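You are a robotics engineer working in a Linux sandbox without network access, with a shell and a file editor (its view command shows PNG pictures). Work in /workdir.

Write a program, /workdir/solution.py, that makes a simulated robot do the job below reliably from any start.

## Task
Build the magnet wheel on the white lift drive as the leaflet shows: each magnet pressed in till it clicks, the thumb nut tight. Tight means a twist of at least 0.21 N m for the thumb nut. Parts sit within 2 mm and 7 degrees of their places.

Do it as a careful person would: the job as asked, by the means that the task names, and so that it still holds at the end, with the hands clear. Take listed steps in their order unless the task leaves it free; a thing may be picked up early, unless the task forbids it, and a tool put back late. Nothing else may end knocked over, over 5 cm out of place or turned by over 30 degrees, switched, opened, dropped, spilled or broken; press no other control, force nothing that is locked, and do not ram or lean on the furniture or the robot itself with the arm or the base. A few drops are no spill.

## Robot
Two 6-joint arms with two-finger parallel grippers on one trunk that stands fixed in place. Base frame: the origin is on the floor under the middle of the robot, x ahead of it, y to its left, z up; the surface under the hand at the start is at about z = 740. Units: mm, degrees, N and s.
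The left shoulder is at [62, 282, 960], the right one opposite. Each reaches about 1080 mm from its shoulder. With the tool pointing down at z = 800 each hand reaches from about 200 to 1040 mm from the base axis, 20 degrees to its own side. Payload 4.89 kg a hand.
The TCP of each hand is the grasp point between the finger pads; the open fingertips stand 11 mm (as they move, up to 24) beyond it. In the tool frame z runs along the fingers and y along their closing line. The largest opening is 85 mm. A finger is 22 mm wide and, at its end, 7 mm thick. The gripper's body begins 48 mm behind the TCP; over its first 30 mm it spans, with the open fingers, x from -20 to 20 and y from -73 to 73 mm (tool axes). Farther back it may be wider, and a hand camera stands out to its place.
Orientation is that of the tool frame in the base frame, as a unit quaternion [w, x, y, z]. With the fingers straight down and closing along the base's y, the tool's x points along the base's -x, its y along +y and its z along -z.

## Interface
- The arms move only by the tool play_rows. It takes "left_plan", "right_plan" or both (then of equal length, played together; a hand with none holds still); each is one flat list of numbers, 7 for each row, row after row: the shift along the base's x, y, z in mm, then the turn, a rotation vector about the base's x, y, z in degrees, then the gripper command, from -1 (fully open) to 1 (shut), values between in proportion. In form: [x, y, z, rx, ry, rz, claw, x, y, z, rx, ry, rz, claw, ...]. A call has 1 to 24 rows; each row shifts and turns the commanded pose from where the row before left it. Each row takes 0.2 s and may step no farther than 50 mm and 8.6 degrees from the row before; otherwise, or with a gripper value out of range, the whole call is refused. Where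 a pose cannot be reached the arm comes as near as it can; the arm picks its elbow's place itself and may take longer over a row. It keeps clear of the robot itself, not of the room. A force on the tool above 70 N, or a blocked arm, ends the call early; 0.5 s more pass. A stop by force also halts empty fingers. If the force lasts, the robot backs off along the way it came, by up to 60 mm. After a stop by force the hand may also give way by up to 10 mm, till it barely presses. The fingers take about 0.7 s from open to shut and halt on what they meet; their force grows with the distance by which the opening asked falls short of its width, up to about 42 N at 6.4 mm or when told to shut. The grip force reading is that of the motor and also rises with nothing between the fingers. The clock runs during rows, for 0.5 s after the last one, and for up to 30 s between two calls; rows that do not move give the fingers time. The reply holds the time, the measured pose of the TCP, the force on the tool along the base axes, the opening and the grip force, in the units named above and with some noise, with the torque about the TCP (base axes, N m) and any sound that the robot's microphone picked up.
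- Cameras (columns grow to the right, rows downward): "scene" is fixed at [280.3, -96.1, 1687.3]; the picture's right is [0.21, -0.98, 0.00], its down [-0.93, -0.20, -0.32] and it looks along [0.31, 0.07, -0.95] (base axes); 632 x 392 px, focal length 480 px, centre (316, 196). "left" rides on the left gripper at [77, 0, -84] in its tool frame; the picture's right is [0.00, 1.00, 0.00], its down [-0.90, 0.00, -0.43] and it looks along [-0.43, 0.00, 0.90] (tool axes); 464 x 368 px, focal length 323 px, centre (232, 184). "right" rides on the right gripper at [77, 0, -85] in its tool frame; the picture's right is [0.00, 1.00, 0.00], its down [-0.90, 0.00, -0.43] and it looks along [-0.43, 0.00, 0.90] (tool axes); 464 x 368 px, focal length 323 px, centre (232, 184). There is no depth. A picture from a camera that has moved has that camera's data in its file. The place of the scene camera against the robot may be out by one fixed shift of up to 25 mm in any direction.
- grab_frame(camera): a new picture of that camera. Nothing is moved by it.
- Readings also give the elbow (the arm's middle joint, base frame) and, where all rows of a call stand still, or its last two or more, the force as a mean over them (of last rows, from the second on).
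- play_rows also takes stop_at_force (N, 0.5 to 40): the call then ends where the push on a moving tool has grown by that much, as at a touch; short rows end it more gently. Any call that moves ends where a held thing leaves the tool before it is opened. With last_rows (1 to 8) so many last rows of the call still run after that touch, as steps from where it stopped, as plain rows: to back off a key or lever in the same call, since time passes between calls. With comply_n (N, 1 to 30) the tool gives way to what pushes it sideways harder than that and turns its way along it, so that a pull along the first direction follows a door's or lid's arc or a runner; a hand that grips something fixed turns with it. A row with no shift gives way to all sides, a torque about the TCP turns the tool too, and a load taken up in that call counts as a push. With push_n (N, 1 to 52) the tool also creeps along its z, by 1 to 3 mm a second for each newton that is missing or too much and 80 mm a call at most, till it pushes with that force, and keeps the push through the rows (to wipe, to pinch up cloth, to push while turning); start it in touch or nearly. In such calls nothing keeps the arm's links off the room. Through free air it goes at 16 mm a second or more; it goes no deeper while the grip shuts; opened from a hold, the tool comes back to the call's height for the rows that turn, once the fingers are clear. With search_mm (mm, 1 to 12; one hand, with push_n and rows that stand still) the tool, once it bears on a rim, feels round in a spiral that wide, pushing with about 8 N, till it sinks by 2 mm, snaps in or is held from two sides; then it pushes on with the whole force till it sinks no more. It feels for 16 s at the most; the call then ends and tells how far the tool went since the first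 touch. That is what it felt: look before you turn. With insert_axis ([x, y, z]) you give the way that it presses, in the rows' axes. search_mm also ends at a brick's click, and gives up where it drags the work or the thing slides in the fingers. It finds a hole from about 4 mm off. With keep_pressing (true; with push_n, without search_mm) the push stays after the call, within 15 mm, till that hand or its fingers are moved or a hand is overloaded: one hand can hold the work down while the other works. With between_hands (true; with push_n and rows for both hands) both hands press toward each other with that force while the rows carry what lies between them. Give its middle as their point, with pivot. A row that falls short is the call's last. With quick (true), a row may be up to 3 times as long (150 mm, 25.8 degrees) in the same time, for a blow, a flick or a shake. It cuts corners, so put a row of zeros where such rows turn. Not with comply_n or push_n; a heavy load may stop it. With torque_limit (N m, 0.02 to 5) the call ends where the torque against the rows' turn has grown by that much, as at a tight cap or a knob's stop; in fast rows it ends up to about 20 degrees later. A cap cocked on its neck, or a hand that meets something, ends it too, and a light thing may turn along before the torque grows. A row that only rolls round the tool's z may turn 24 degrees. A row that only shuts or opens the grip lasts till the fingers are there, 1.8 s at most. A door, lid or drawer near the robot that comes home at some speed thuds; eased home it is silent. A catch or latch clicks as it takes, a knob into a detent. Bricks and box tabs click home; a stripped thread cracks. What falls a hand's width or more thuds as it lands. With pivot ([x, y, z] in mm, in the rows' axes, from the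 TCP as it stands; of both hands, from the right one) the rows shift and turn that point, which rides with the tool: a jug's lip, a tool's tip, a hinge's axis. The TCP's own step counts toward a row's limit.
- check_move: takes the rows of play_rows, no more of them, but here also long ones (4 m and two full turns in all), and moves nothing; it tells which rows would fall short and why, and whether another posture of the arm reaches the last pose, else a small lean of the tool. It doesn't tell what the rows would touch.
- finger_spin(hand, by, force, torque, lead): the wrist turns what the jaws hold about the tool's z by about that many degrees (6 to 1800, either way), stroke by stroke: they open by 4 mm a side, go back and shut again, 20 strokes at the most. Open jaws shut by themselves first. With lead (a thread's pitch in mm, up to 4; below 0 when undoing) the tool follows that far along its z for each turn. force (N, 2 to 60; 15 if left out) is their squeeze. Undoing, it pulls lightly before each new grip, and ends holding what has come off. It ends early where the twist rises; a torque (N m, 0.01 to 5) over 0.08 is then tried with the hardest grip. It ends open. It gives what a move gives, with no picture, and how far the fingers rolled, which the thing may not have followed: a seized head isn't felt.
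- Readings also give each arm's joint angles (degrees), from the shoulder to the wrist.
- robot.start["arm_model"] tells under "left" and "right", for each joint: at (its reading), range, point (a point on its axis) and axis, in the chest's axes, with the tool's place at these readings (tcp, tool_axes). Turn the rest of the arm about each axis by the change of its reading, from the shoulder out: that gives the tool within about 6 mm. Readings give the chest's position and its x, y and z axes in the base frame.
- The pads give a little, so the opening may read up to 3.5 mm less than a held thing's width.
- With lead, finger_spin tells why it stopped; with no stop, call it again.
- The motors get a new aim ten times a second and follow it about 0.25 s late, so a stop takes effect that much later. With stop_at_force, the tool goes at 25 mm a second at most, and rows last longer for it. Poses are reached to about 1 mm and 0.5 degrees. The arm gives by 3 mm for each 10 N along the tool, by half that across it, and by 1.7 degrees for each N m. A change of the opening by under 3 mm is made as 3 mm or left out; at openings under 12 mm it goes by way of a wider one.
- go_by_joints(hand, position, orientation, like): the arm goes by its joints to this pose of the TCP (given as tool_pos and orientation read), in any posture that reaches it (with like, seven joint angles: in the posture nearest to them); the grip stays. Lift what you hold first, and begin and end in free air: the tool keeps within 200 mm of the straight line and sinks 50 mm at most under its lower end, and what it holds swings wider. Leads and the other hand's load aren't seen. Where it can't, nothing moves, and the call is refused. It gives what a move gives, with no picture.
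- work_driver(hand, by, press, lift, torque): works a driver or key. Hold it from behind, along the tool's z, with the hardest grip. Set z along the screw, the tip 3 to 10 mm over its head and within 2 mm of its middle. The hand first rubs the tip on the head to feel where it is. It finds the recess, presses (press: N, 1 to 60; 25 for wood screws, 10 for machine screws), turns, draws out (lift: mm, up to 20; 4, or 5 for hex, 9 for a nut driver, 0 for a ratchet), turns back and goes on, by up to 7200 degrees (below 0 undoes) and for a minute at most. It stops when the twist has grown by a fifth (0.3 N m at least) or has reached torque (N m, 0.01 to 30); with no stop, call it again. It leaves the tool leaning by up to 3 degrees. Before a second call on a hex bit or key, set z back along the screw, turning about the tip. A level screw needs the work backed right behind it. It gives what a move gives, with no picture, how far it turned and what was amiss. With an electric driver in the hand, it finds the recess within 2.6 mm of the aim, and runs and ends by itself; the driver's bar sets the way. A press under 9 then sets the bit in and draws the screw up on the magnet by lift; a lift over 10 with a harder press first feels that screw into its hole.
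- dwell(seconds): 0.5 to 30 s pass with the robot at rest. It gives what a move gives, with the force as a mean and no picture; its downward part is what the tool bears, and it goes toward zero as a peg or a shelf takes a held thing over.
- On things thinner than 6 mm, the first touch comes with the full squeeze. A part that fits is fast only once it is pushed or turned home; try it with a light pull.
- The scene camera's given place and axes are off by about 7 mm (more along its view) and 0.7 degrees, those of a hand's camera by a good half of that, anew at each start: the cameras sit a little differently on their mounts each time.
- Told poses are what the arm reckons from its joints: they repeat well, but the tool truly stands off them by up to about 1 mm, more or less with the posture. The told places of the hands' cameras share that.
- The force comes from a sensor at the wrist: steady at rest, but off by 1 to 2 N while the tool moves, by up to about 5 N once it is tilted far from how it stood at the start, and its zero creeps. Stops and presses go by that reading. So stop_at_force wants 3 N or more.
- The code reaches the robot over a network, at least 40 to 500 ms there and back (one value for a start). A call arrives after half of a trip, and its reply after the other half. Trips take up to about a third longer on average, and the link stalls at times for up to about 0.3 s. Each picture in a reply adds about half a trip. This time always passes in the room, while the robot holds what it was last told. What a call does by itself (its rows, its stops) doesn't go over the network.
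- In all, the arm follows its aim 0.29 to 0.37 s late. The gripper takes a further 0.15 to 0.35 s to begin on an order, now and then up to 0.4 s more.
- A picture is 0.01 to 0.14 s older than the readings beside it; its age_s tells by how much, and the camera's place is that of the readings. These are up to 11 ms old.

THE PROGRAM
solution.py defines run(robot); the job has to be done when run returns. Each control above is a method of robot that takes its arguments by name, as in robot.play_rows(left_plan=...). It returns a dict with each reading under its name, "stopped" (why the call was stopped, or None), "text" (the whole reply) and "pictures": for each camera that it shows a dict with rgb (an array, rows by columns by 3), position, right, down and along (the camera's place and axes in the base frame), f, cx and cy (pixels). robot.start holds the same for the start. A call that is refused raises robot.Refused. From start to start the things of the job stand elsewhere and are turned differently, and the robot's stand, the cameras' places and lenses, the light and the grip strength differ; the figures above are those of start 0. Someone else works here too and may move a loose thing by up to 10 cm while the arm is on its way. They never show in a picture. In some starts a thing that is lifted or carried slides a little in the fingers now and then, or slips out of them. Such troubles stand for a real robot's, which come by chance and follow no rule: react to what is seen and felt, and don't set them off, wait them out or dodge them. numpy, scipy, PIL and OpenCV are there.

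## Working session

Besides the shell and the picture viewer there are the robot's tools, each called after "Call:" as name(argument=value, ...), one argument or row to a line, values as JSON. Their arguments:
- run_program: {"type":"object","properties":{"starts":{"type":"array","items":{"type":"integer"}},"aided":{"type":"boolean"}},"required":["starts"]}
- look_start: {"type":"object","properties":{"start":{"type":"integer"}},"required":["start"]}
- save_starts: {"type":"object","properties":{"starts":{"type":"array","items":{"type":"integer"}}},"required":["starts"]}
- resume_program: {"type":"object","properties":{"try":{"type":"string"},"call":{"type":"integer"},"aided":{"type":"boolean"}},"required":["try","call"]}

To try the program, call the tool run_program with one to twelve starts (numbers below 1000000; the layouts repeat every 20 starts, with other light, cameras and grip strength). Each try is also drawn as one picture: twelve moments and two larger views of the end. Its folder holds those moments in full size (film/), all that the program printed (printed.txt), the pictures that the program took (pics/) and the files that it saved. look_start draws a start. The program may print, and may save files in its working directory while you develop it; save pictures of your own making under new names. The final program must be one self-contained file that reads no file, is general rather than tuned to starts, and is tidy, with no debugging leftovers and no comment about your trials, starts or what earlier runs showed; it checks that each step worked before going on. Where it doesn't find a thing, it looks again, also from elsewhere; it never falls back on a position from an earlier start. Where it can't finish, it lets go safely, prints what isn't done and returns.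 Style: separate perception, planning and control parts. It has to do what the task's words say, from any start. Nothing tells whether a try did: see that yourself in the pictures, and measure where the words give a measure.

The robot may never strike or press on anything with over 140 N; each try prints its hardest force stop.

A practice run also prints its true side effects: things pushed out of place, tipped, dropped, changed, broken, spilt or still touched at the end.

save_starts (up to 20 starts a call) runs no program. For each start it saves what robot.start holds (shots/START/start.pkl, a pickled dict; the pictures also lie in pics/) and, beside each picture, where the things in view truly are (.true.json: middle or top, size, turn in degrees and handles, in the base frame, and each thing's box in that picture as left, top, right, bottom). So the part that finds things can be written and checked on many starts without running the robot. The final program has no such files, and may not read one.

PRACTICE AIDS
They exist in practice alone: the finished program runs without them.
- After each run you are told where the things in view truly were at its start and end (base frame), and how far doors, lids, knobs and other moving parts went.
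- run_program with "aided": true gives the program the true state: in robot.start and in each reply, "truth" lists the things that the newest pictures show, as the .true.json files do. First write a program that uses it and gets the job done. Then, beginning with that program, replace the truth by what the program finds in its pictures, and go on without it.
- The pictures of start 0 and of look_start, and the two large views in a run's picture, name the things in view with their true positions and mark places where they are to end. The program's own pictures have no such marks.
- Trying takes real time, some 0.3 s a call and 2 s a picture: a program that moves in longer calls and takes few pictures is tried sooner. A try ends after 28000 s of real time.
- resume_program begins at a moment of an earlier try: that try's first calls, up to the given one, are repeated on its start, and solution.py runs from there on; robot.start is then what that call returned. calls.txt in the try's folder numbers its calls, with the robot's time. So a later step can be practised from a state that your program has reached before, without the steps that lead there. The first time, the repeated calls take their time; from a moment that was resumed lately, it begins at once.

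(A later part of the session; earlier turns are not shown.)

View /workdir/w/sheet0.png

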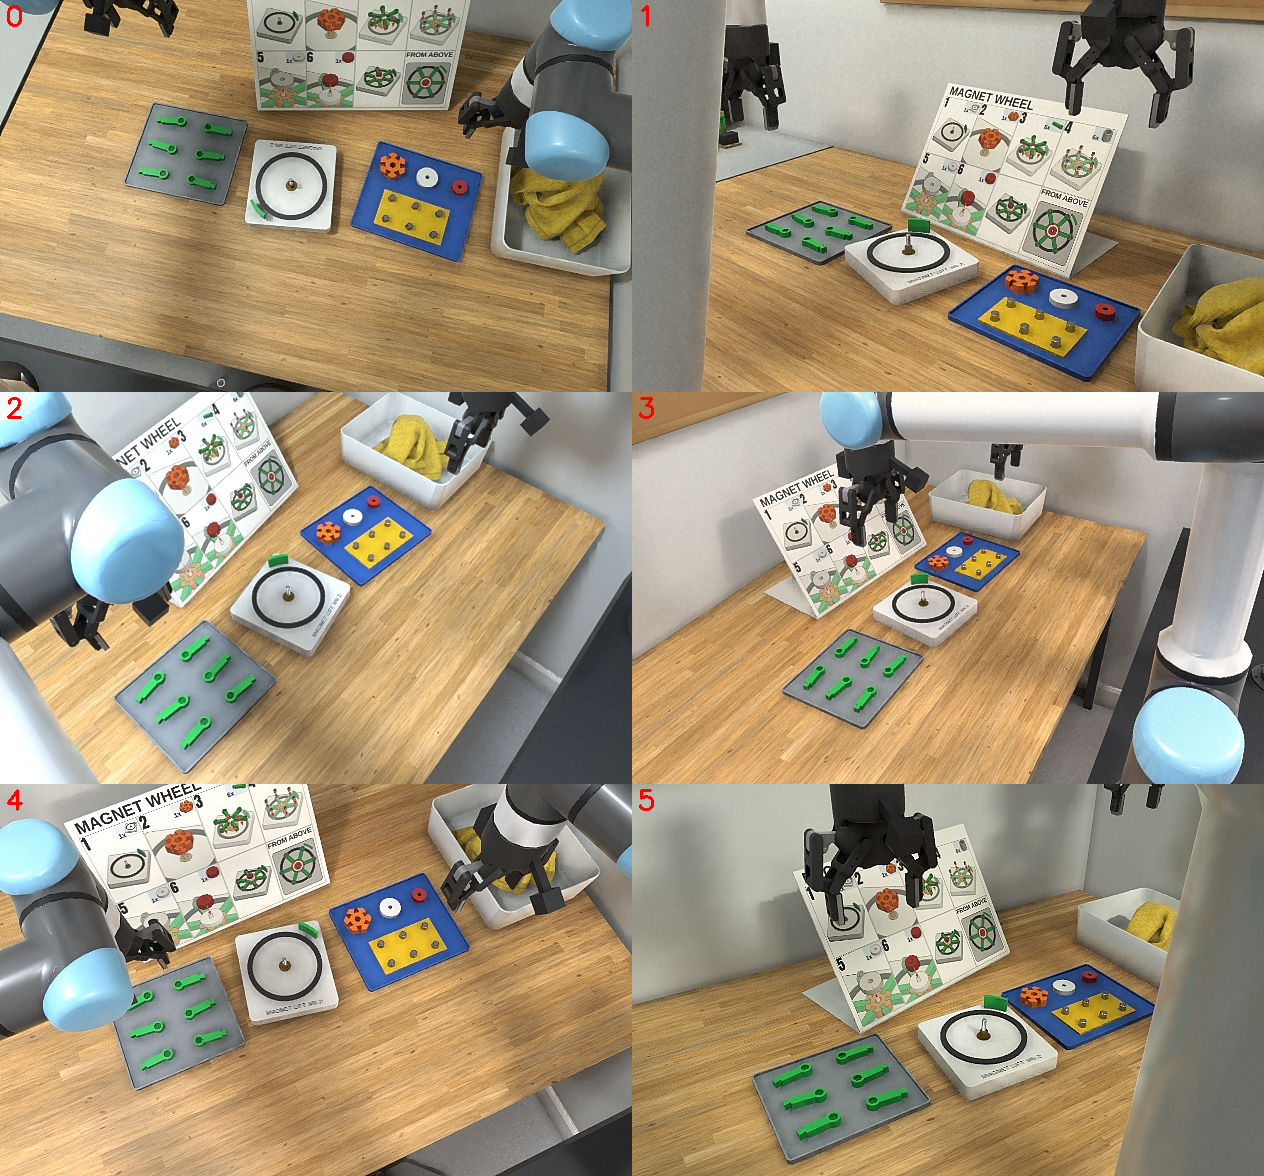

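View /workdir/w/sheet6.png

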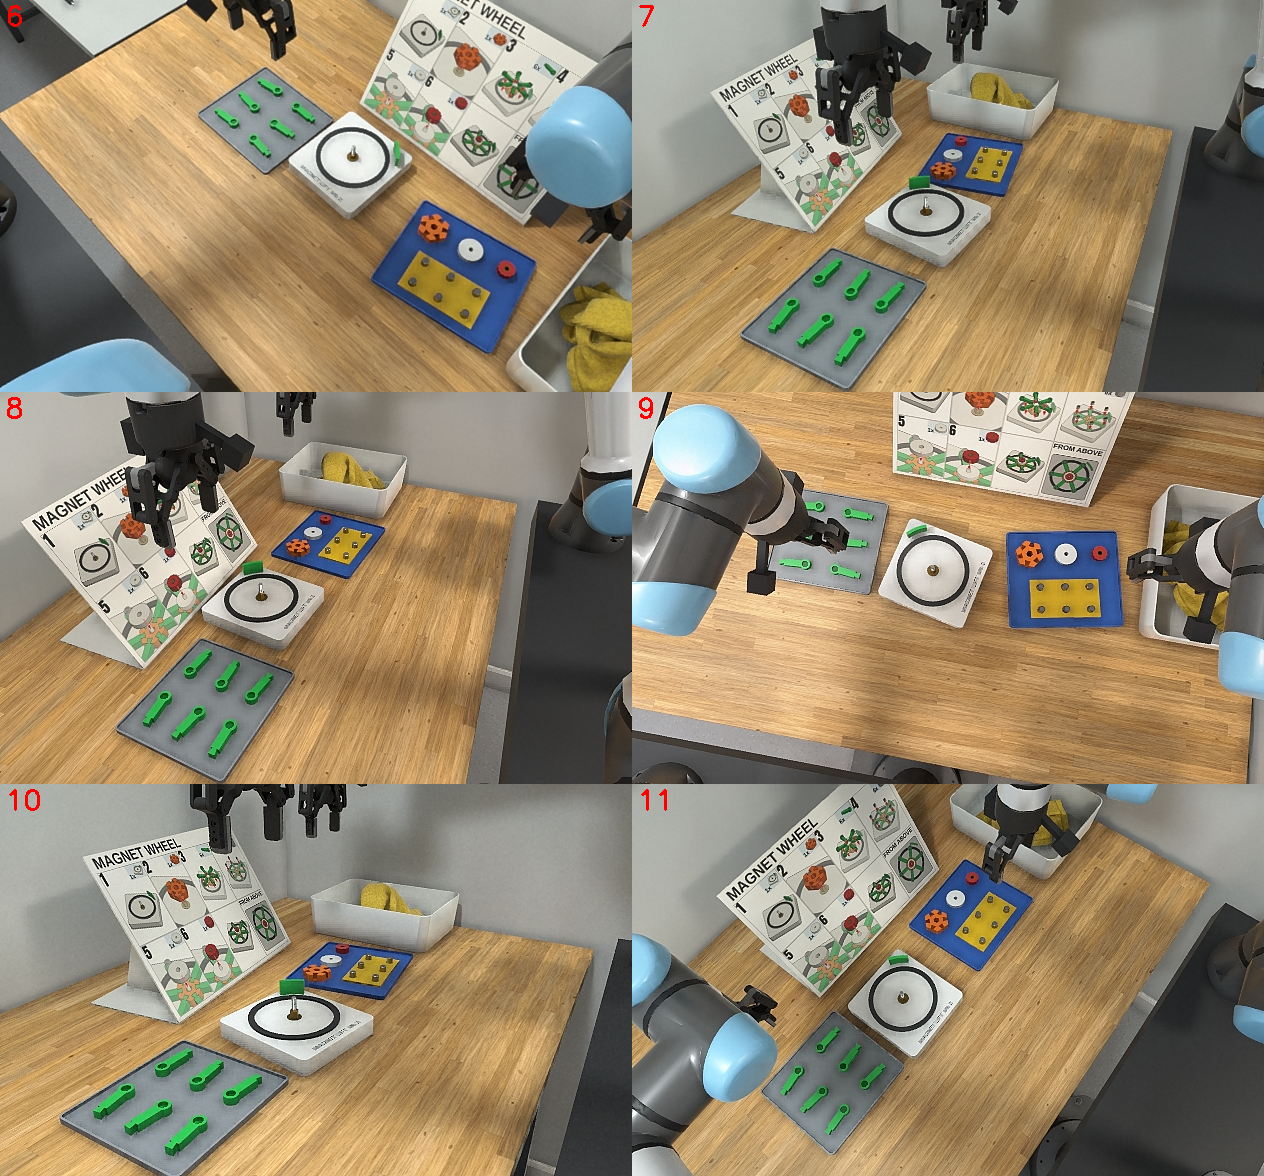

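View /workdir/w/sheet12.png

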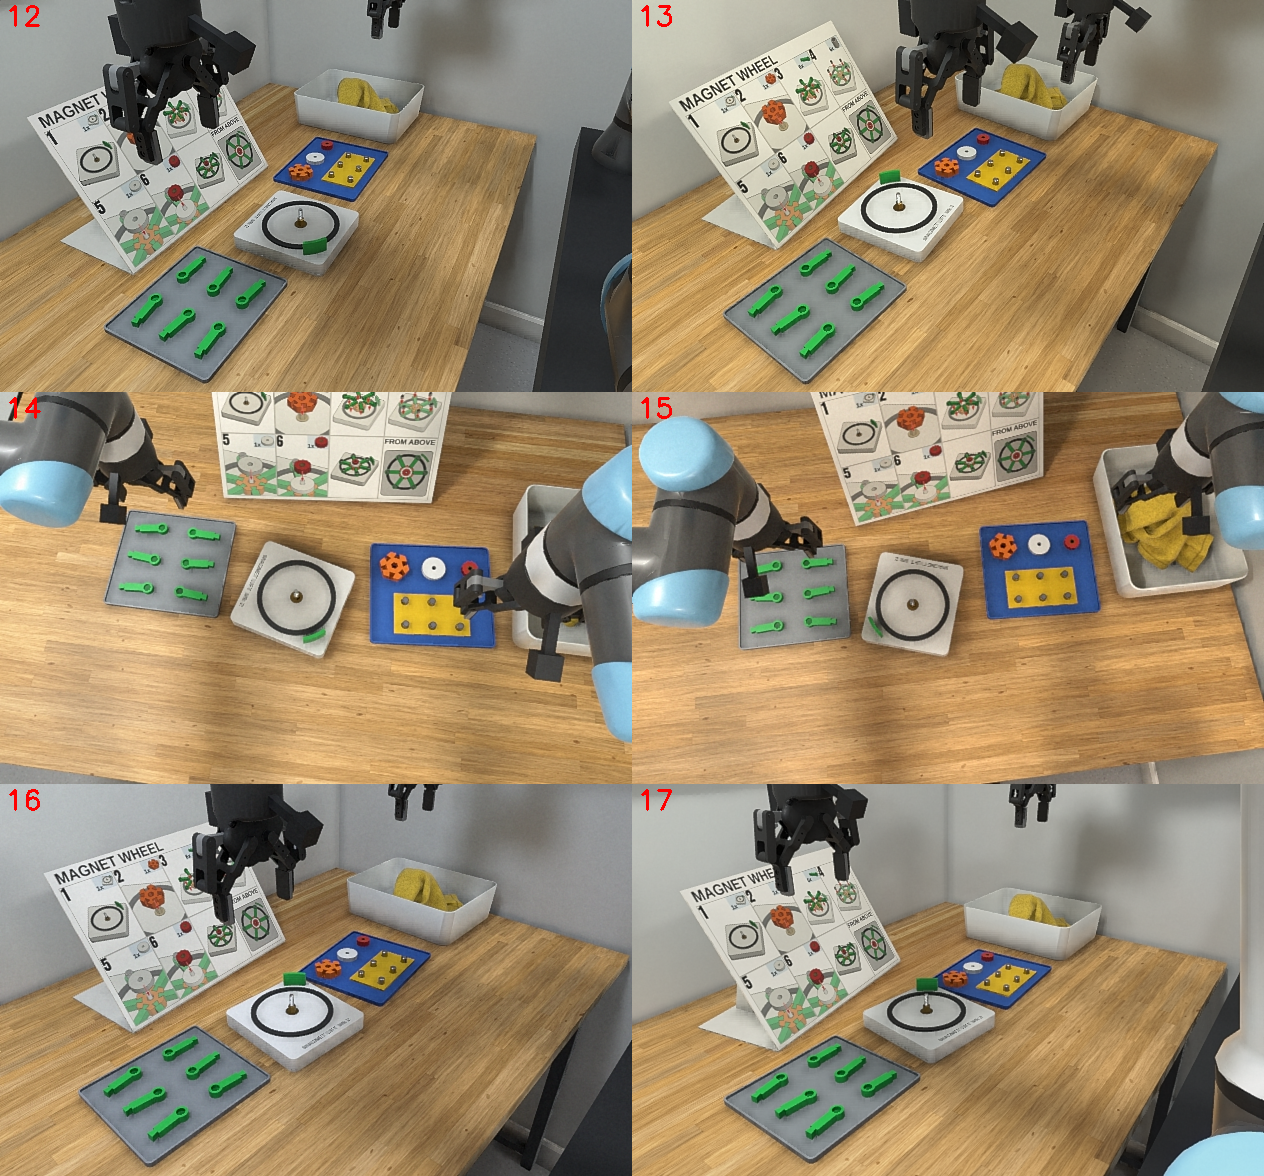

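```bash
cd /workdir; cat > w/lib0.py <<'E'
import numpy as np, math, pickle, time
import cv2
from PIL import Image
from scipy.spatial.transform import Rotation as Rot
np.set_printoptions(precision=2,suppress=True,linewidth=200)
DOWN=np.diag([-1.,1,-1])
def Rz(a): return Rot.from_euler('z',a,degrees=True).as_matrix()
def Ry(a): return Rot.from_euler('y',a,degrees=True).as_matrix()
def Rx(a): return Rot.from_euler('x',a,degrees=True).as_matrix()
def q2R(q): return Rot.from_quat([q[1],q[2],q[3],q[0]]).as_matrix()
def claw(w): return float(np.clip(1-2*w/85.,-1,1))
class Rob:
    def __init__(s,robot):
        s.r=robot; s.last=robot.start; s.claw={'left':-1.,'right':-1.}; s.n=0
        for h in s.claw:
            s.claw[h]=-1. if s.last[h+'_gripper_width']>80 else 1.
    def pos(s,h): return np.array(s.last[h+'_tool_pos'],float)
    def R(s,h): return q2R(s.last[h+'_orientation'])
    def show(s,h,tag=''):
        l=s.last
        e=Rot.from_matrix(s.R(h)@DOWN.T).as_euler('xyz',degrees=True)
        extra=[x for x in l['text'].split('\n') if not x.startswith(('left_','right_','chest','time_s'))]
        print(tag,'t',l['time_s'],h,s.pos(h),e,'F',l[h+'_wrist_force'],'M',l[h+'_moment'],'w',l[h+'_gripper_width'],l[h+'_gripper_force'],extra)
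    def rows(s,h,rows,**k):
        s.last=s.r.play_rows(**{h+'_plan':[float(x) for r in rows for x in r]},**k); return s.last
    def move(s,h,p,R=None,step=40,astep=8,tail=0,**k):
        p=np.array(p,float)
        d=p-s.pos(h)
        rv=np.zeros(3) if R is None else Rot.from_matrix(R@s.R(h).T).as_rotvec(degrees=True)
        n=max(1,math.ceil(np.linalg.norm(d)/step),math.ceil(np.linalg.norm(rv)/astep))
        rows=[[*(d/n),*(rv/n),s.claw[h]]]*n+[[0]*6+[s.claw[h]]]*tail
        for i in range(0,len(rows),24):
            s.rows(h,rows[i:i+24],**k)
            if s.last['stopped']: break
        return s.last
    def grip(s,h,w,n=2):
        s.claw[h]=claw(w); return s.rows(h,[[0]*6+[s.claw[h]]]*n)
    def shot(s,c,name):
        rep=s.r.grab_frame(camera=c); p=rep['pictures'][c]
        Image.fromarray(p['rgb']).save(name+'.png')
        pickle.dump((p,{k:v for k,v in s.last.items() if k!='pictures'},rep.get('truth')),open(name+'.pkl','wb'))
        return p
    def look(s,h,target,dist,R,name):
        al=R@np.array([-0.43,0,0.903]); cam=np.array(target)-al*dist
        s.move(h,cam-R@np.array([77,0,-84.]),R,tail=1); s.show(h,name); return s.shot(h,name)
E
cat > w/e1.py <<'E'
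def run(robot):
    r=Rob(robot)
    print(robot.start.get('truth'))
    r.move('left',[560,300,1026],DOWN)
    print(r.last.keys()); print(r.last['pictures'].keys()); print(r.last['text'])
    R=Ry(-30)@DOWN
    r.move('left',[560,60,1020],R)
    r.look('left',[830,0,880],330,R,'leaf0')
    for i,y in enumerate((90,0,-90)):
        r.look('left',[850,y,920],190,R,f'leafa{i}')
        r.look('left',[790,y,820],190,R,f'leafb{i}')
    r.move('left',[560,21,960],DOWN)
    r.look('left',[576,21,780],220,DOWN,'drive0')
    r.look('left',[576,21,790],150,DOWN,'drive1')
    r.look('left',[576,21,790],150,Ry(-35)@DOWN,'drive2')
    r.move('left',[560,21,960],DOWN)
    r.move('left',[605,260,960],DOWN)
    r.look('left',[605,208,750],150,DOWN,'arm0')
    r.look('left',[605,208,750],150,Ry(25)@DOWN,'arm1')
    r.look('left',[605,208,750],160,Ry(-35)@DOWN,'arm2')
    r.move('left',[560,300,1026],DOWN)
    r.move('right',[620,-200,960],DOWN)
    r.look('right',[664,-174,750],150,DOWN,'hub0')
    r.look('right',[664,-174,750],150,Ry(25)@DOWN,'hub1')
    r.look('right',[650,-280,750],150,DOWN,'nut0')
    r.look('right',[565,-210,750],150,DOWN,'mag0')
    r.look('right',[565,-210,750],160,Ry(-35)@DOWN,'mag1')
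    r.move('right',[620,-200,960],DOWN)
E
cat w/lib0.py w/e1.py > solution.py
```

```text
(no output)
```

Call:
run_program(
  starts=[0],
  aided=true,
)

```text
start 0: the program ran to its end; ended at 49 s after 44 calls; force stops 0; side effects: none; picture: runs/003_start0/film.png
truly, at the start (base frame, mm): lift drive middle [576.0, 21.0, 772.0], turned 98.0 degrees; wheel hub middle [664.0, -174.0, 751.0], turned -83.0 degrees; wheel arm middle [543.0, 312.0, 750.0], turned -86.0 degrees; wheel arm middle [543.0, 208.0, 750.0], turned 84.0 degrees; wheel arm middle [605.0, 312.0, 750.0], turned -96.0 degrees; wheel arm middle [605.0, 208.0, 750.0], turned 95.0 degrees; wheel arm middle [667.0, 312.0, 750.0], turned -82.0 degrees; wheel arm middle [667.0, 208.0, 750.0], turned 88.0 degrees; clamp disc middle [655.0, -250.0, 749.0], turned -97.0 degrees; pot magnet middle [548.0, -180.0, 751.0], turned 83.0 degrees; pot magnet middle [542.0, -230.0, 751.0], turned 83.0 degrees; pot magnet middle [536.0, -279.0, 751.0], turned 83.0 degrees; pot magnet middle [594.0, -186.0, 751.0], turned 83.0 degrees; pot magnet middle [588.0, -235.0, 751.0], turned 83.0 degrees; pot magnet middle [582.0, -285.0, 751.0], turned 83.0 degrees; thumb nut middle [646.0, -317.0, 751.0], turned 83.0 degrees
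truly, at the end (base frame, mm): lift drive middle [576.0, 21.0, 772.0], turned 98.0 degrees; wheel hub middle [664.0, -174.0, 751.0], turned -83.0 degrees; wheel arm middle [543.0, 312.0, 750.0], turned -86.0 degrees; wheel arm middle [543.0, 208.0, 750.0], turned 84.0 degrees; wheel arm middle [605.0, 312.0, 750.0], turned -96.0 degrees; wheel arm middle [605.0, 208.0, 750.0], turned 95.0 degrees; wheel arm middle [667.0, 312.0, 750.0], turned -82.0 degrees; wheel arm middle [667.0, 208.0, 750.0], turned 88.0 degrees; clamp disc middle [655.0, -250.0, 749.0], turned -97.0 degrees; pot magnet middle [548.0, -180.0, 751.0], turned 83.0 degrees; pot magnet middle [542.0, -230.0, 751.0], turned 83.0 degrees; pot magnet middle [536.0, -279.0, 751.0], turned 83.0 degrees; pot magnet middle [594.0, -186.0, 751.0], turned 83.0 degrees; pot magnet middle [588.0, -235.0, 751.0], turned 83.0 degrees; pot magnet middle [582.0, -285.0, 751.0], turned 83.0 degrees; thumb nut middle [646.0, -317.0, 751.0], turned 83.0 degrees
742.6  -0.1 893.6] [  0.06 -30.13   0.22] F [0.6, -0.6, 1.9] M [0.06, 0.27, 0.05] w 85.2 0.1 ["left joints allow a turn about the tool's z of: [190.0, -150.0]"]
leafa2 t 14.4 left [801.6 -89.9 993.2] [ -0.25 -29.66   0.07] F [-0.4, -0.1, 1.3] M [-0.01, 0.09, 0.0] w 85.2 0.1 ["left joints allow a turn about the tool's z of: [200.0, -140.0]"]
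leafb2 t 16.1 left [742.5 -89.6 893.9] [ -0.22 -30.27  -0.06] F [0.6, -0.3, 1.7] M [0.0, 0.25, 0.03] w 85.2 0.1 ["left joints allow a turn about the tool's z of: [200.0, -140.0]"]
drive0 t 19.6 left [559.3  20.8 894.7] [0.46 0.57 0.  ] F [0.2, 0.1, 0.8] M [-0.02, 0.02, 0.01] w 85.2 0.0 ["left joints allow a turn about the tool's z of: [200.0, -140.0]"]
drive1 t 21.1 left [587.7  20.8 841.1] [0.11 0.   0.  ] F [0.8, -0.1, 0.7] M [0.02, 0.13, 0.0] w 85.2 0.2 ["left joints allow a turn about the tool's z of: [200.0, -150.0]"]
drive2 t 23.3 left [557.5  21.  839.5] [ -0.22 -35.17  -0.05] F [0.9, -0.2, 1.6] M [0.0, 0.28, 0.02] w 85.2 0.1 ["left joints allow a turn about the tool's z of: [200.0, -140.0]"]
arm0 t 29.2 left [617.5 207.8 801.3] [0.23 0.11 0.23] F [0.3, 0.2, 0.3] M [-0.03, 0.07, 0.01] w 85.2 0.1 ["left joints allow a turn about the tool's z of: [180.0, -160.0]"]
arm1 t 31.1 left [638.  207.8 791.4] [ 0.04 24.82 -0.34] F [-0.5, -1.1, -0.8] M [0.19, -0.06, -0.07] w 85.2 0.0 ["left joints allow a turn about the tool's z of: [180.0, -170.0]"]
arm2 t 33.9 left [577.4 207.7 803.9] [ -0.18 -34.91  -0.18] F [0.5, -0.8, 2.1] M [0.07, 0.29, 0.08] w 85.2 0.2 ["left joints allow a turn about the tool's z of: [180.0, -160.0]"]
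hub0 t 39.8 right [ 676.1 -174.6  801.1] [ 0.46  0.12 -0.11] F [-0.4, 0.4, -0.1] M [-0.05, -0.06, 0.02] w 85.2 0.1 ["right joints allow a turn about the tool's z of: [160.0, -180.0]"]
hub1 t 41.7 right [ 697.4 -174.1  791.6] [-0.4  24.49 -0.2 ] F [0.2, 1.2, 1.9] M [-0.16, -0.11, 0.06] w 85.2 0.0 ["right joints allow a turn about the tool's z of: [160.0, -180.0]"]
nut0 t 43.6 right [ 662.8 -280.5  802.2] [0.23 0.34 0.23] F [-0.2, 0.6, -0.1] M [-0.09, -0.03, 0.01] w 85.2 0.1 ["right joints allow a turn about the tool's z of: [170.0, -170.0]"]
mag0 t 45.4 right [ 577.3 -210.3  801.6] [-0.23 -0.23 -0.11] F [-0.1, 0.3, -0.2] M [-0.03, -0.02, 0.01] w 85.2 0.0 ["right joints allow a turn about the tool's z of: [160.0, -180.0]"]
mag1 t 47.5 right [ 536.8 -209.3  803.9] [  0.32 -34.91   0.14] F [0.7, -1.4, -3.3] M [0.17, -0.2, 0.14] w 85.2 0.0 ["right joints allow a turn about the tool's z of: [160.0, -180.0]"]
```

```bash
cd /workdir; ls runs/003_start0 runs/003_start0/pics | head -100; head -c 5000 runs/003_start0/printed.txt | tail -c 2500; cat > w/mont.py <<'E'
import sys,numpy as np,cv2
from PIL import Image
out=sys.argv[1]; cols=int(sys.argv[2]); sc=float(sys.argv[3]); fs=sys.argv[4:]
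ims=[]
for f in fs:
    im=np.array(Image.open(f).convert('RGB')); im=cv2.resize(im,None,fx=sc,fy=sc,interpolation=cv2.INTER_CUBIC if sc>1 else cv2.INTER_AREA)
    cv2.putText(im,f.split('/')[-1][:-4],(3,14),0,0.45,(255,0,255),1); ims.append(im)
H=max(i.shape[0] for i in ims);W=max(i.shape[1] for i in ims)
ims=[np.pad(i,((0,H-i.shape[0]),(0,W-i.shape[1]),(0,0))) for i in ims]
while len(ims)%cols: ims.append(ims[0]*0)
Image.fromarray(np.vstack([np.hstack(ims[i:i+cols]) for i in range(0,len(ims),cols)])).save(out)
E
cd runs/003_start0; find . -name 'leaf*.png'
```

```text
runs/003_start0:
arm0.pkl
arm0.png
arm1.pkl
arm1.png
arm2.pkl
arm2.png
calls.txt
drive0.pkl
drive0.png
drive1.pkl
drive1.png
drive2.pkl
drive2.png
film
film.png
hub0.pkl
hub0.png
hub1.pkl
hub1.png
leaf0.pkl
leaf0.png
leafa0.pkl
leafa0.png
leafa1.pkl
leafa1.png
leafa2.pkl
leafa2.png
leafb0.pkl
leafb0.png
leafb1.pkl
leafb1.png
leafb2.pkl
leafb2.png
mag0.pkl
mag0.png
mag1.pkl
mag1.png
nut0.pkl
nut0.png
pics
printed.txt
solution.py

runs/003_start0/pics:
000_left.json
000_left.png
000_right.json
000_right.png
000_scene.json
000_scene.png
005_left.json
005_left.png
007_left.json
007_left.png
009_left.json
009_left.png
012_left.json
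012_left.png
014_left.json
014_left.png
016_left.json
016_left.png
019_left.json
019_left.png
022_left.json
022_left.png
024_left.json
024_left.png
027_left.json
027_left.png
032_left.json
032_left.png
034_left.json
034_left.png
037_left.json
037_left.png
042_right.json
042_right.png
044_right.json
044_right.png
046_right.json
046_right.png
049_right.json
049_right.png
051_right.json
051_right.png
right_gripper_width', 'right_gripper_force', 'right_joint angles', 'right_elbow', "left joints allow a turn about the tool's z of", 'chest position', 'chest axes', 'truth', 'pictures'])
dict_keys([])
time_s: 1.5
left_tool_pos: [559.2, 299.5, 1025.5]
left_orientation: [0.002, -0.001, 1.0, -0.001]
left_wrist_force: [0.3, -0.3, -0.4]
left_moment: [0.04, 0.05, 0.01]
left_gripper_width: 85.2
left_gripper_force: 0.0
left_joint angles: [-1.6, 2.8, 0.0, 104.5, 107.5, 89.9, -1.5]
left_elbow: [80.9, 414.1, 1384.1]
right_tool_pos: [644.7, -312.3, 999.4]
right_orientation: [-0.001, 0.0, 1.0, -0.001]
right_wrist_force: [-0.3, 0.2, -0.1]
right_moment: [-0.02, -0.06, 0.0]
right_gripper_width: 85.2
right_gripper_force: 0.1
right_joint angles: [-2.6, 14.9, 0.0, 94.3, 109.1, 90.1, -2.5]
right_elbow: [170.0, -417.9, 1371.1]
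left joints allow a turn about the tool's z of: [170.0, -170.0]
chest position: [0.0, -0.1, 960.0]
chest axes: [[1.0, 0.0001, 0.0], [-0.0001, 1.0, 0.0], [0.0, 0.0, 1.0]]
leaf0 t 5.1 left [ 667.    -0.4 1033. ] [ -0.15 -30.13  -0.31] F [0.5, -0.2, 2.2] M [-0.01, 0.26, 0.0] w 85.2 0.0 ["left joints allow a turn about the tool's z of: [200.0, -150.0]"]
leafa0 t 7.2 left [802.   90.4 993.2] [  0.09 -30.02   0.09] F [0.9, 0.0, 1.4] M [-0.04, 0.26, 0.01] w 85.2 0.1 ["left joints allow a turn about the tool's z of: [190.0, -160.0]"]
leafb0 t 8.9 left [742.   90.3 894.7] [  0.09 -30.13   0.09] F [0.6, -0.4, 2.4] M [0.02, 0.29, 0.03] w 85.2 0.1 ["left joints allow a turn about the tool's z of: [190.0, -150.0]"]
leafa1 t 10.8 left [801.9  -1.  992.8] [  0.2  -29.91  -0.29] F [0.2, -0.3, 0.8] M [0.0, 0.13, 0.03] w 85.2 0.1 ["left joints allow a turn about the tool's z of: [190.0, -150.0]"]
leafb1 t 12.5 left [742.6  -0.1 893.6] [  0.06 -30.13   0.22] F [0.6, -0.6, 1.9] M [0.06, 0.27, 0.05] w 85.2 0.1 ["left joints allow a turn about the tool's z of: [190.0, -150.0]"]
leafa2 t 14.4 left [801.6 -89.9 993.2] [ -0.25 -29.66   0.07] F [-0.4, -0.1, 1.3] M [-0.01, 0.09, 0.0] w 85.2 0.1 ["left joints allow a turn about the tool's z of: [200.0, -140.0]"]
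leafb2 t 16.1 left [742.5 -89.6 893.9] [ -0.22 -30.27  -0.06] F [0.6, -0.3, 1.7] M [0.0, 0.25, 0.03] w 85.2 0.1 ["left joints allow a turn about the tool's z of: [200.0, -140.0]"]
drive0 t 19.6 left [559.3  20.8 894.7] [0.46 0.57 0.  ] F [0.2, 0.1, 0.8] M [-0.02, 0.02, 0.01] w 85.2 0.0 ["left joints allow a turn about the tool's z of: [200.0, -140.0]"]
drive1 t 21.1 left [587.7  20.8 841.1] [0.11 0.   0.  ] F [0.8, -0.1, 0.7./leafb0.png
./leafa2.png
./leafb1.png
./leaf0.png
./leafa0.png
./leafb2.png
./leafa1.png
```

```bash
cd /workdir/runs/003_start0; python3 - <<'E'
from PIL import Image
import numpy as np
for n in ['leaf0','leafa0','leafa1','leafa2','leafb0','leafb1','leafb2']:
    Image.open(n+'.png').rotate(180).save('/workdir/w/'+n+'.png')
E
cd /workdir; python3 w/mont.py w/m1.png 2 1.6 w/leafa0.png w/leafa2.png w/leafb0.png w/leafb2.png;  python3 w/mont.py w/m2.png 2 1.6 runs/003_start0/{drive0,drive1,drive2,arm0}.png; python3 w/mont.py w/m3.png 3 1.3 runs/003_start0/{arm1,arm2,hub0,hub1,nut0,mag0,mag1}.png
```

```text
(no output)
```

View /workdir/w/m1.png

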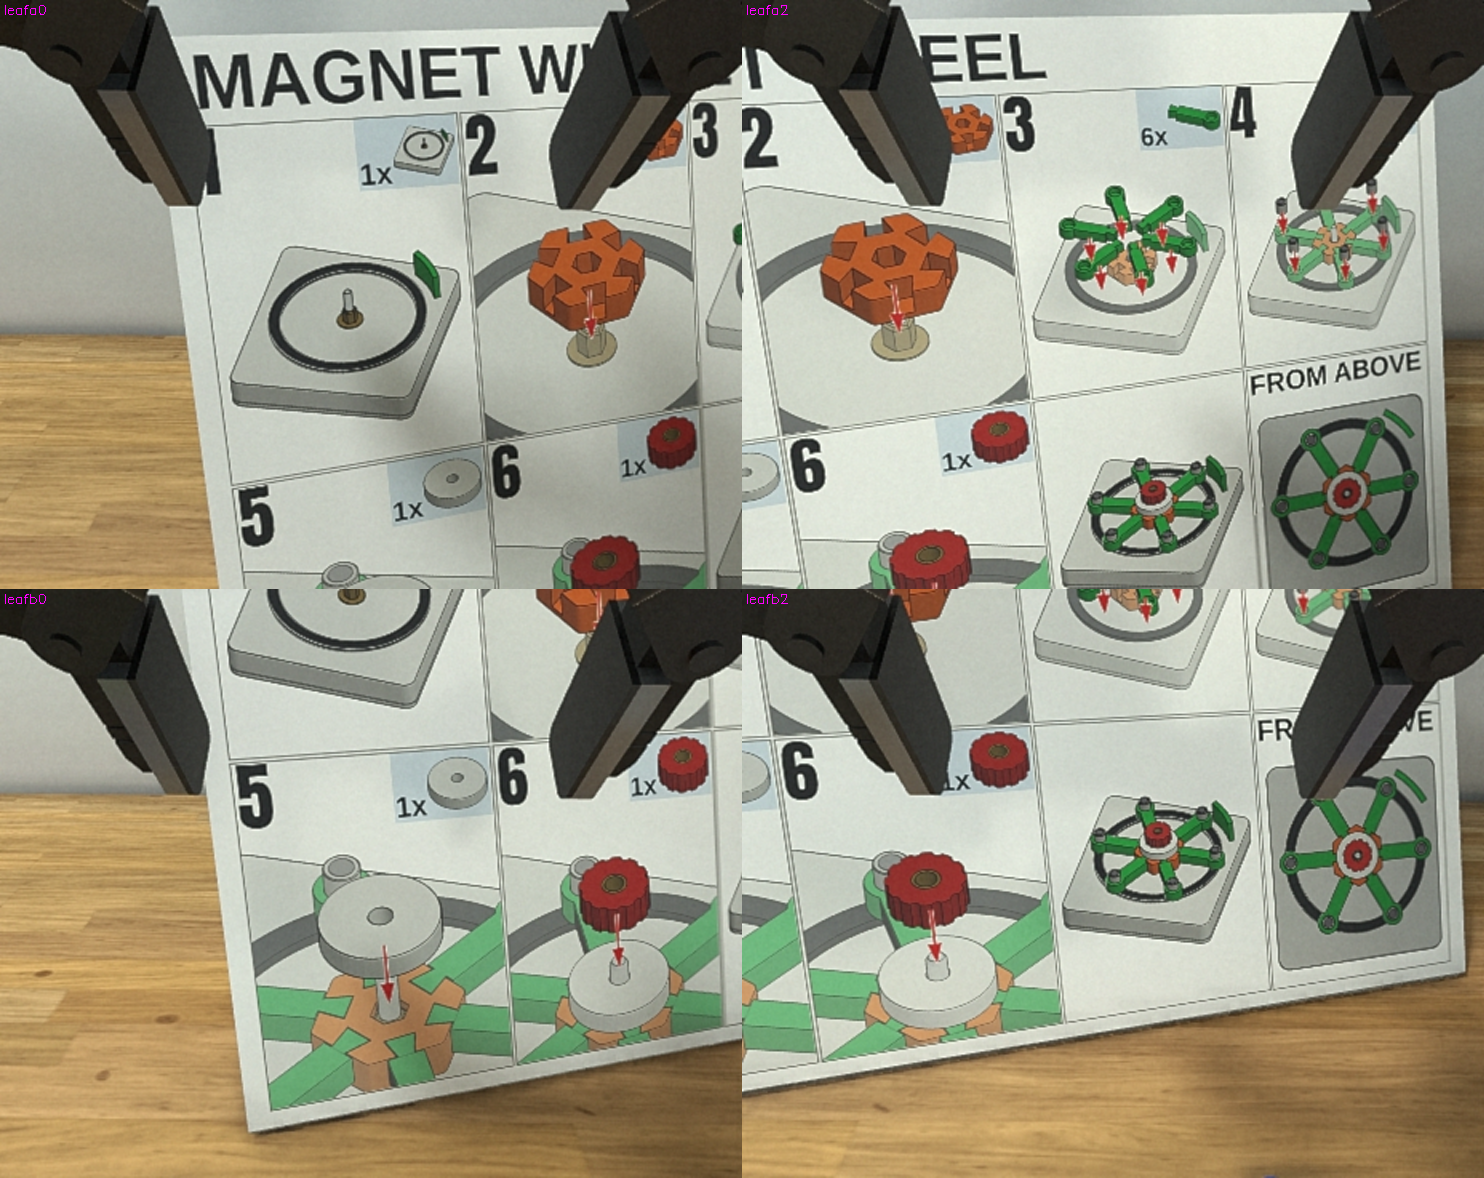

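View /workdir/w/m2.png

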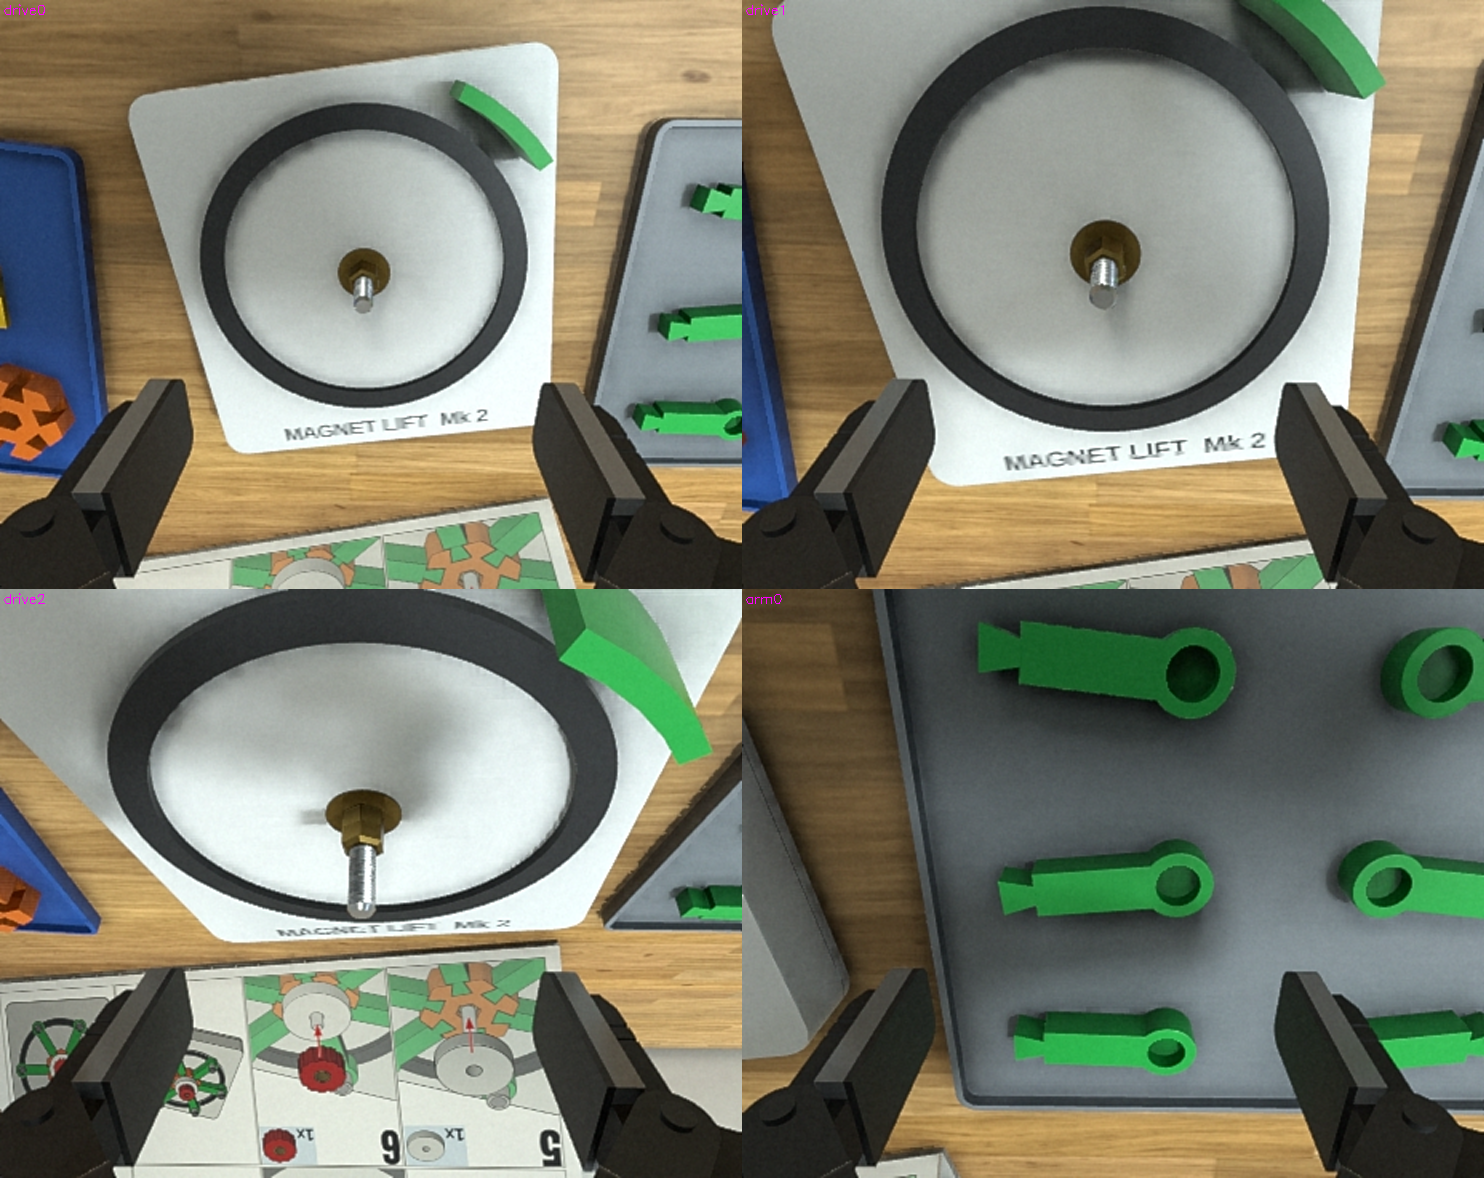

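View /workdir/w/m3.png

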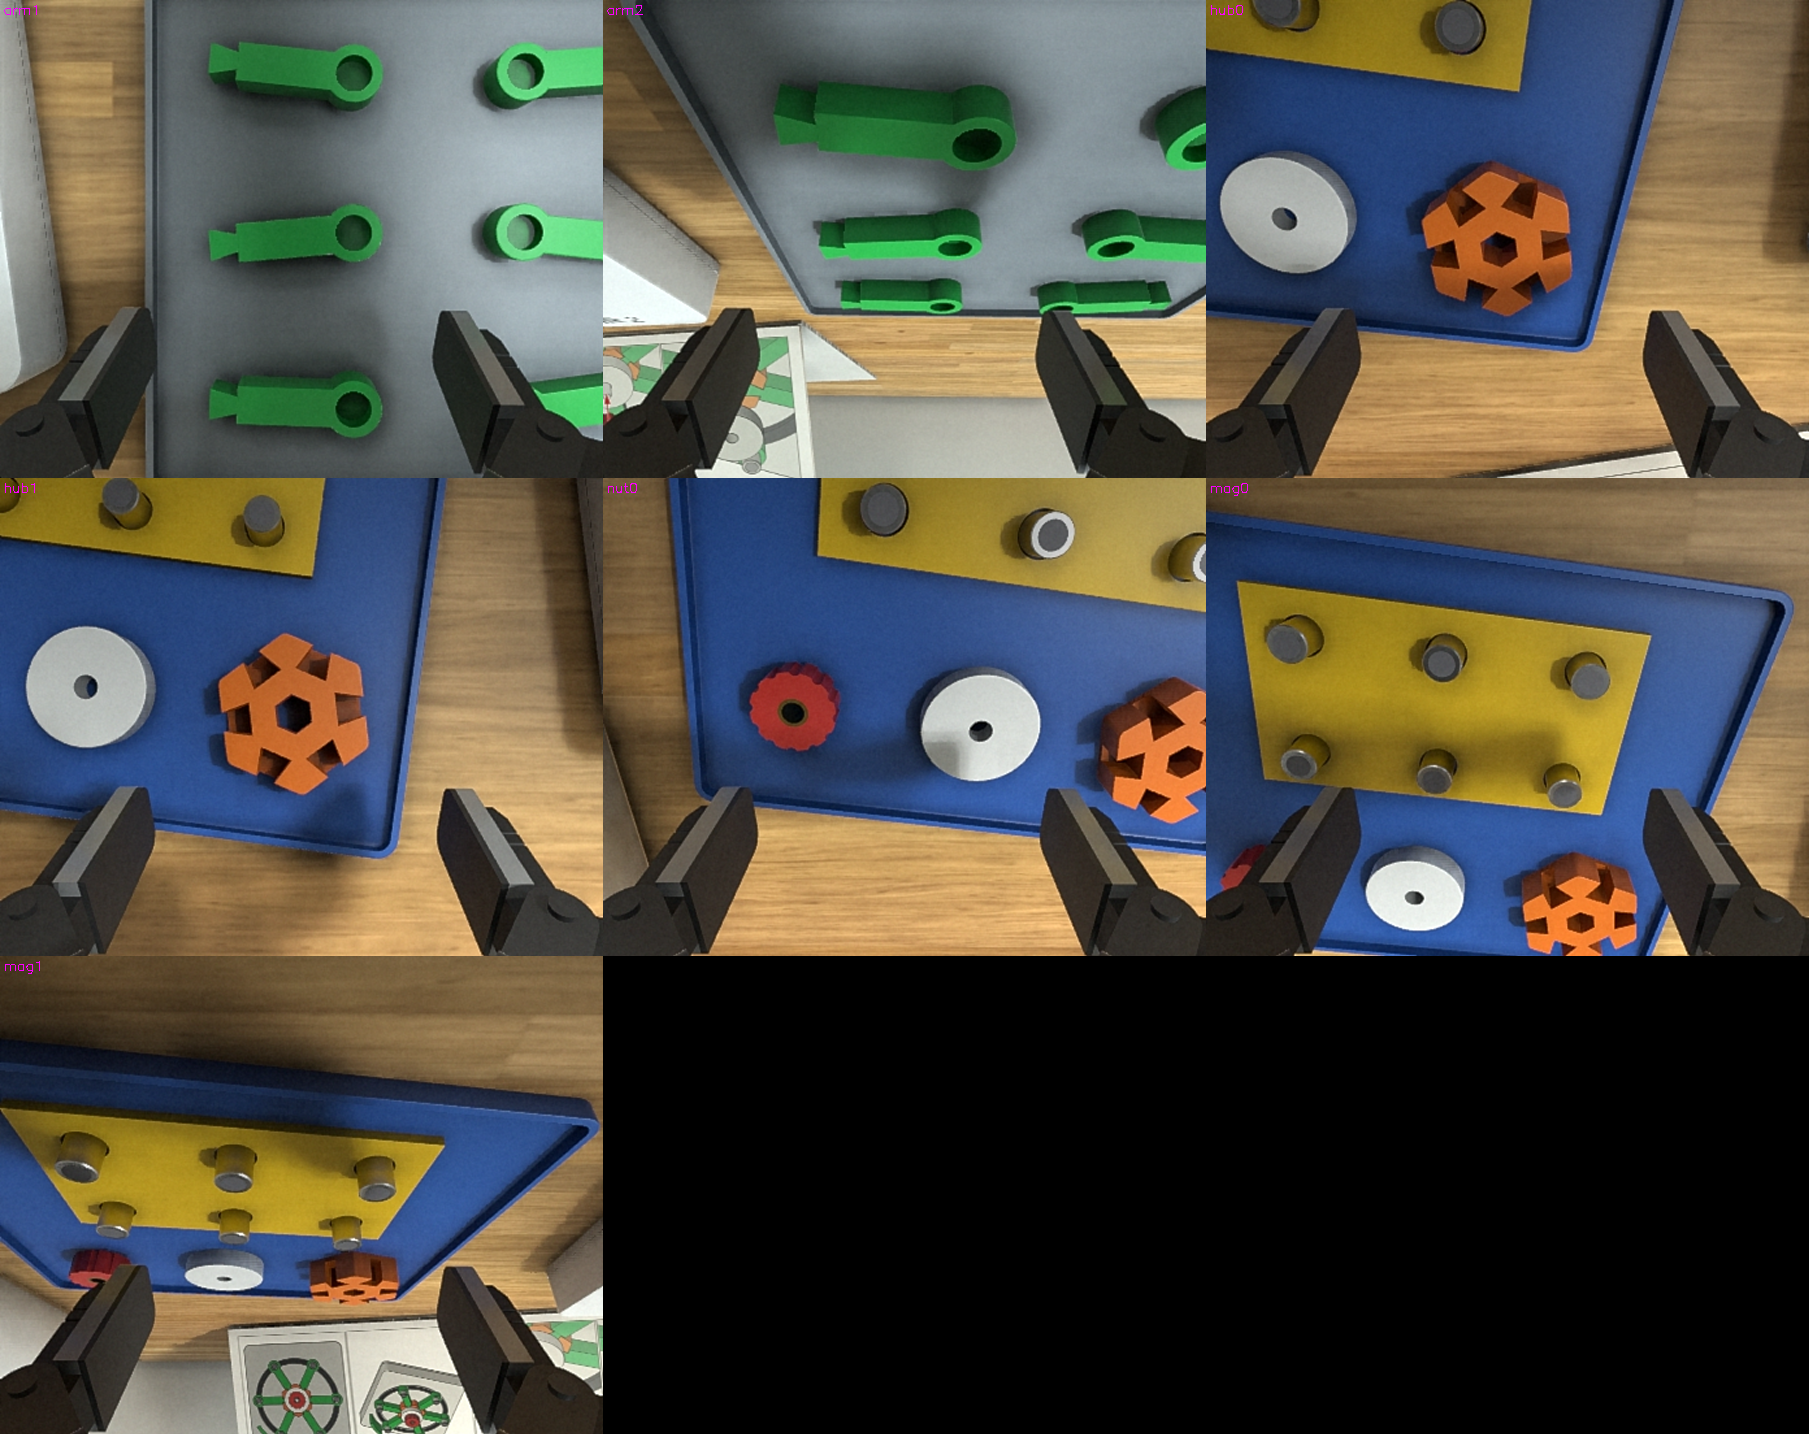

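```bash
cd /workdir; head -c 700 runs/003_start0/printed.txt; echo; cat runs/003_start0/calls.txt | head -8; sed -i 's/if not x.startswith((.left_.,.right_.,.chest.,.time_s.))/if not x.startswith(("left_","right_","chest","time_s","left joints","right joints"))/' w/lib0.py; cat > w/e2.py <<'E'
def run(robot):
    r=Rob(robot)
    r.move('left',[560,300,1026],DOWN)
    r.move('left',[576,21,900],DOWN); r.show('left')
    for i in range(3):
        r.rows('left',[[0]*6+[-1]]); r.show('left','zero')
    for i in range(6):
        r.move('left',[576,21,900],DOWN); r.show('left','corr')
    for i in range(8):
        r.rows('left',[[0.2,0,0,0,0,0,-1]]); r.show('left','x+.2')
    for i in range(8):
        r.rows('left',[[-0.2,0,0,0,0,0,-1]]); r.show('left','x-.2')
    for i in range(5):
        r.rows('left',[[0,0.3,0,0,0,0.3,-1]]); r.show('left','y+.3')
    k=0
    for yaw in (0,60,120,170,-60,-120,-150):
        R=Rz(yaw)@DOWN
        if yaw==-60: r.move('left',[576,21,900],Rz(90)@DOWN); r.move('left',[576,21,900],DOWN)
        r.look('left',[576,21,780],190,R,f'dv{k}');k+=1
        r.look('left',[576,21,790],125,R,f'dv{k}');k+=1
    r.move('left',[576,21,900],Rz(-70)@DOWN); r.move('left',[576,21,900],DOWN)
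    r.look('left',[576,21,790],135,Ry(25)@DOWN,f'dv{k}');k+=1
    r.look('left',[576,21,790],135,Ry(-30)@DOWN,f'dv{k}');k+=1
    r.look('left',[576,21,790],135,Rx(25)@DOWN,f'dv{k}');k+=1
    r.look('left',[576,21,790],135,Rx(-25)@DOWN,f'dv{k}');k+=1
    r.move('left',[576,21,900],DOWN)
    for w in (85,60,40,20,0):
        r.grip('left',w,6); r.show('left'); r.shot('left',f'fing{w}')
    r.grip('left',85,6)
    r.move('left',[605,208,900],DOWN)
    k=0
    for yaw in (0,90,170,-90):
        R=Rz(yaw)@DOWN
        if yaw==-90: r.move('left',[605,208,850],Rz(90)@DOWN); r.move('left',[605,208,850],DOWN)
        r.look('left',[605,208,750],130,R,f'av{k}');k+=1
        r.look('left',[605,208,750],125,Rz(yaw)@Ry(20)@DOWN,f'av{k}');k+=1
    r.move('left',[605,208,850],DOWN)
    r.move('left',[560,300,1026],DOWN)
    r.move('right',[620,-200,960],DOWN)
    k=0
    for yaw in (0,60,-60,-120):
        R=Rz(yaw)@DOWN
        if yaw==-60: r.move('right',[640,-174,850],DOWN)
        r.look('right',[664,-174,755],125,R,f'hv{k}');k+=1
        r.look('right',[664,-174,755],125,Rz(yaw)@Ry(15)@DOWN,f'hv{k}');k+=1
    r.move('right',[620,-200,860],DOWN)
    r.look('right',[650,-280,755],125,Ry(15)@DOWN,f'hv{k}');k+=1
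    r.look('right',[650,-280,755],125,Ry(-15)@DOWN,f'hv{k}');k+=1
    r.look('right',[650,-280,755],135,Rz(80)@DOWN,f'hv{k}');k+=1
    r.move('right',[620,-200,960],DOWN)
E
cat w/lib0.py w/e2.py > solution.py
```

```text
[{'name': 'lift drive', 'centre': [576.0, 21.0, 772.0], 'size': [172.0, 184.0, 65.0], 'yaw': 98.0, 'tilt': 0, 'foot_top_z': [740.0, 805.0]}, {'name': 'wheel hub', 'centre': [664.0, -174.0, 751.0], 'size': [50.0, 58.0, 15.0], 'yaw': -83.0, 'tilt': 0, 'foot_top_z': [744.0, 759.0]}, {'name': 'wheel arm', 'centre': [543.0, 312.0, 750.0], 'size': [63.0, 21.0, 12.0], 'yaw': -86.0, 'tilt': 0, 'foot_top_z': [744.0, 756.0]}, {'name': 'wheel arm', 'centre': [543.0, 208.0, 750.0], 'size': [63.0, 21.0, 12.0], 'yaw': 84.0, 'tilt': 0, 'foot_top_z': [744.0, 756.0]}, {'name': 'wheel arm', 'centre': [605.0, 312.0, 750.0], 'size': [63.0, 21.0, 12.0], 'yaw': -96.0, 'tilt': 0, 'foot_top_z': [744.0, 756.0]}, {'n
1 1.5 s play_rows
2 3.4 s play_rows
3 5.1 s play_rows
4 5.2 s grab_frame
5 7.2 s play_rows
6 7.2 s grab_frame
7 8.9 s play_rows
8 9.0 s grab_frame
```

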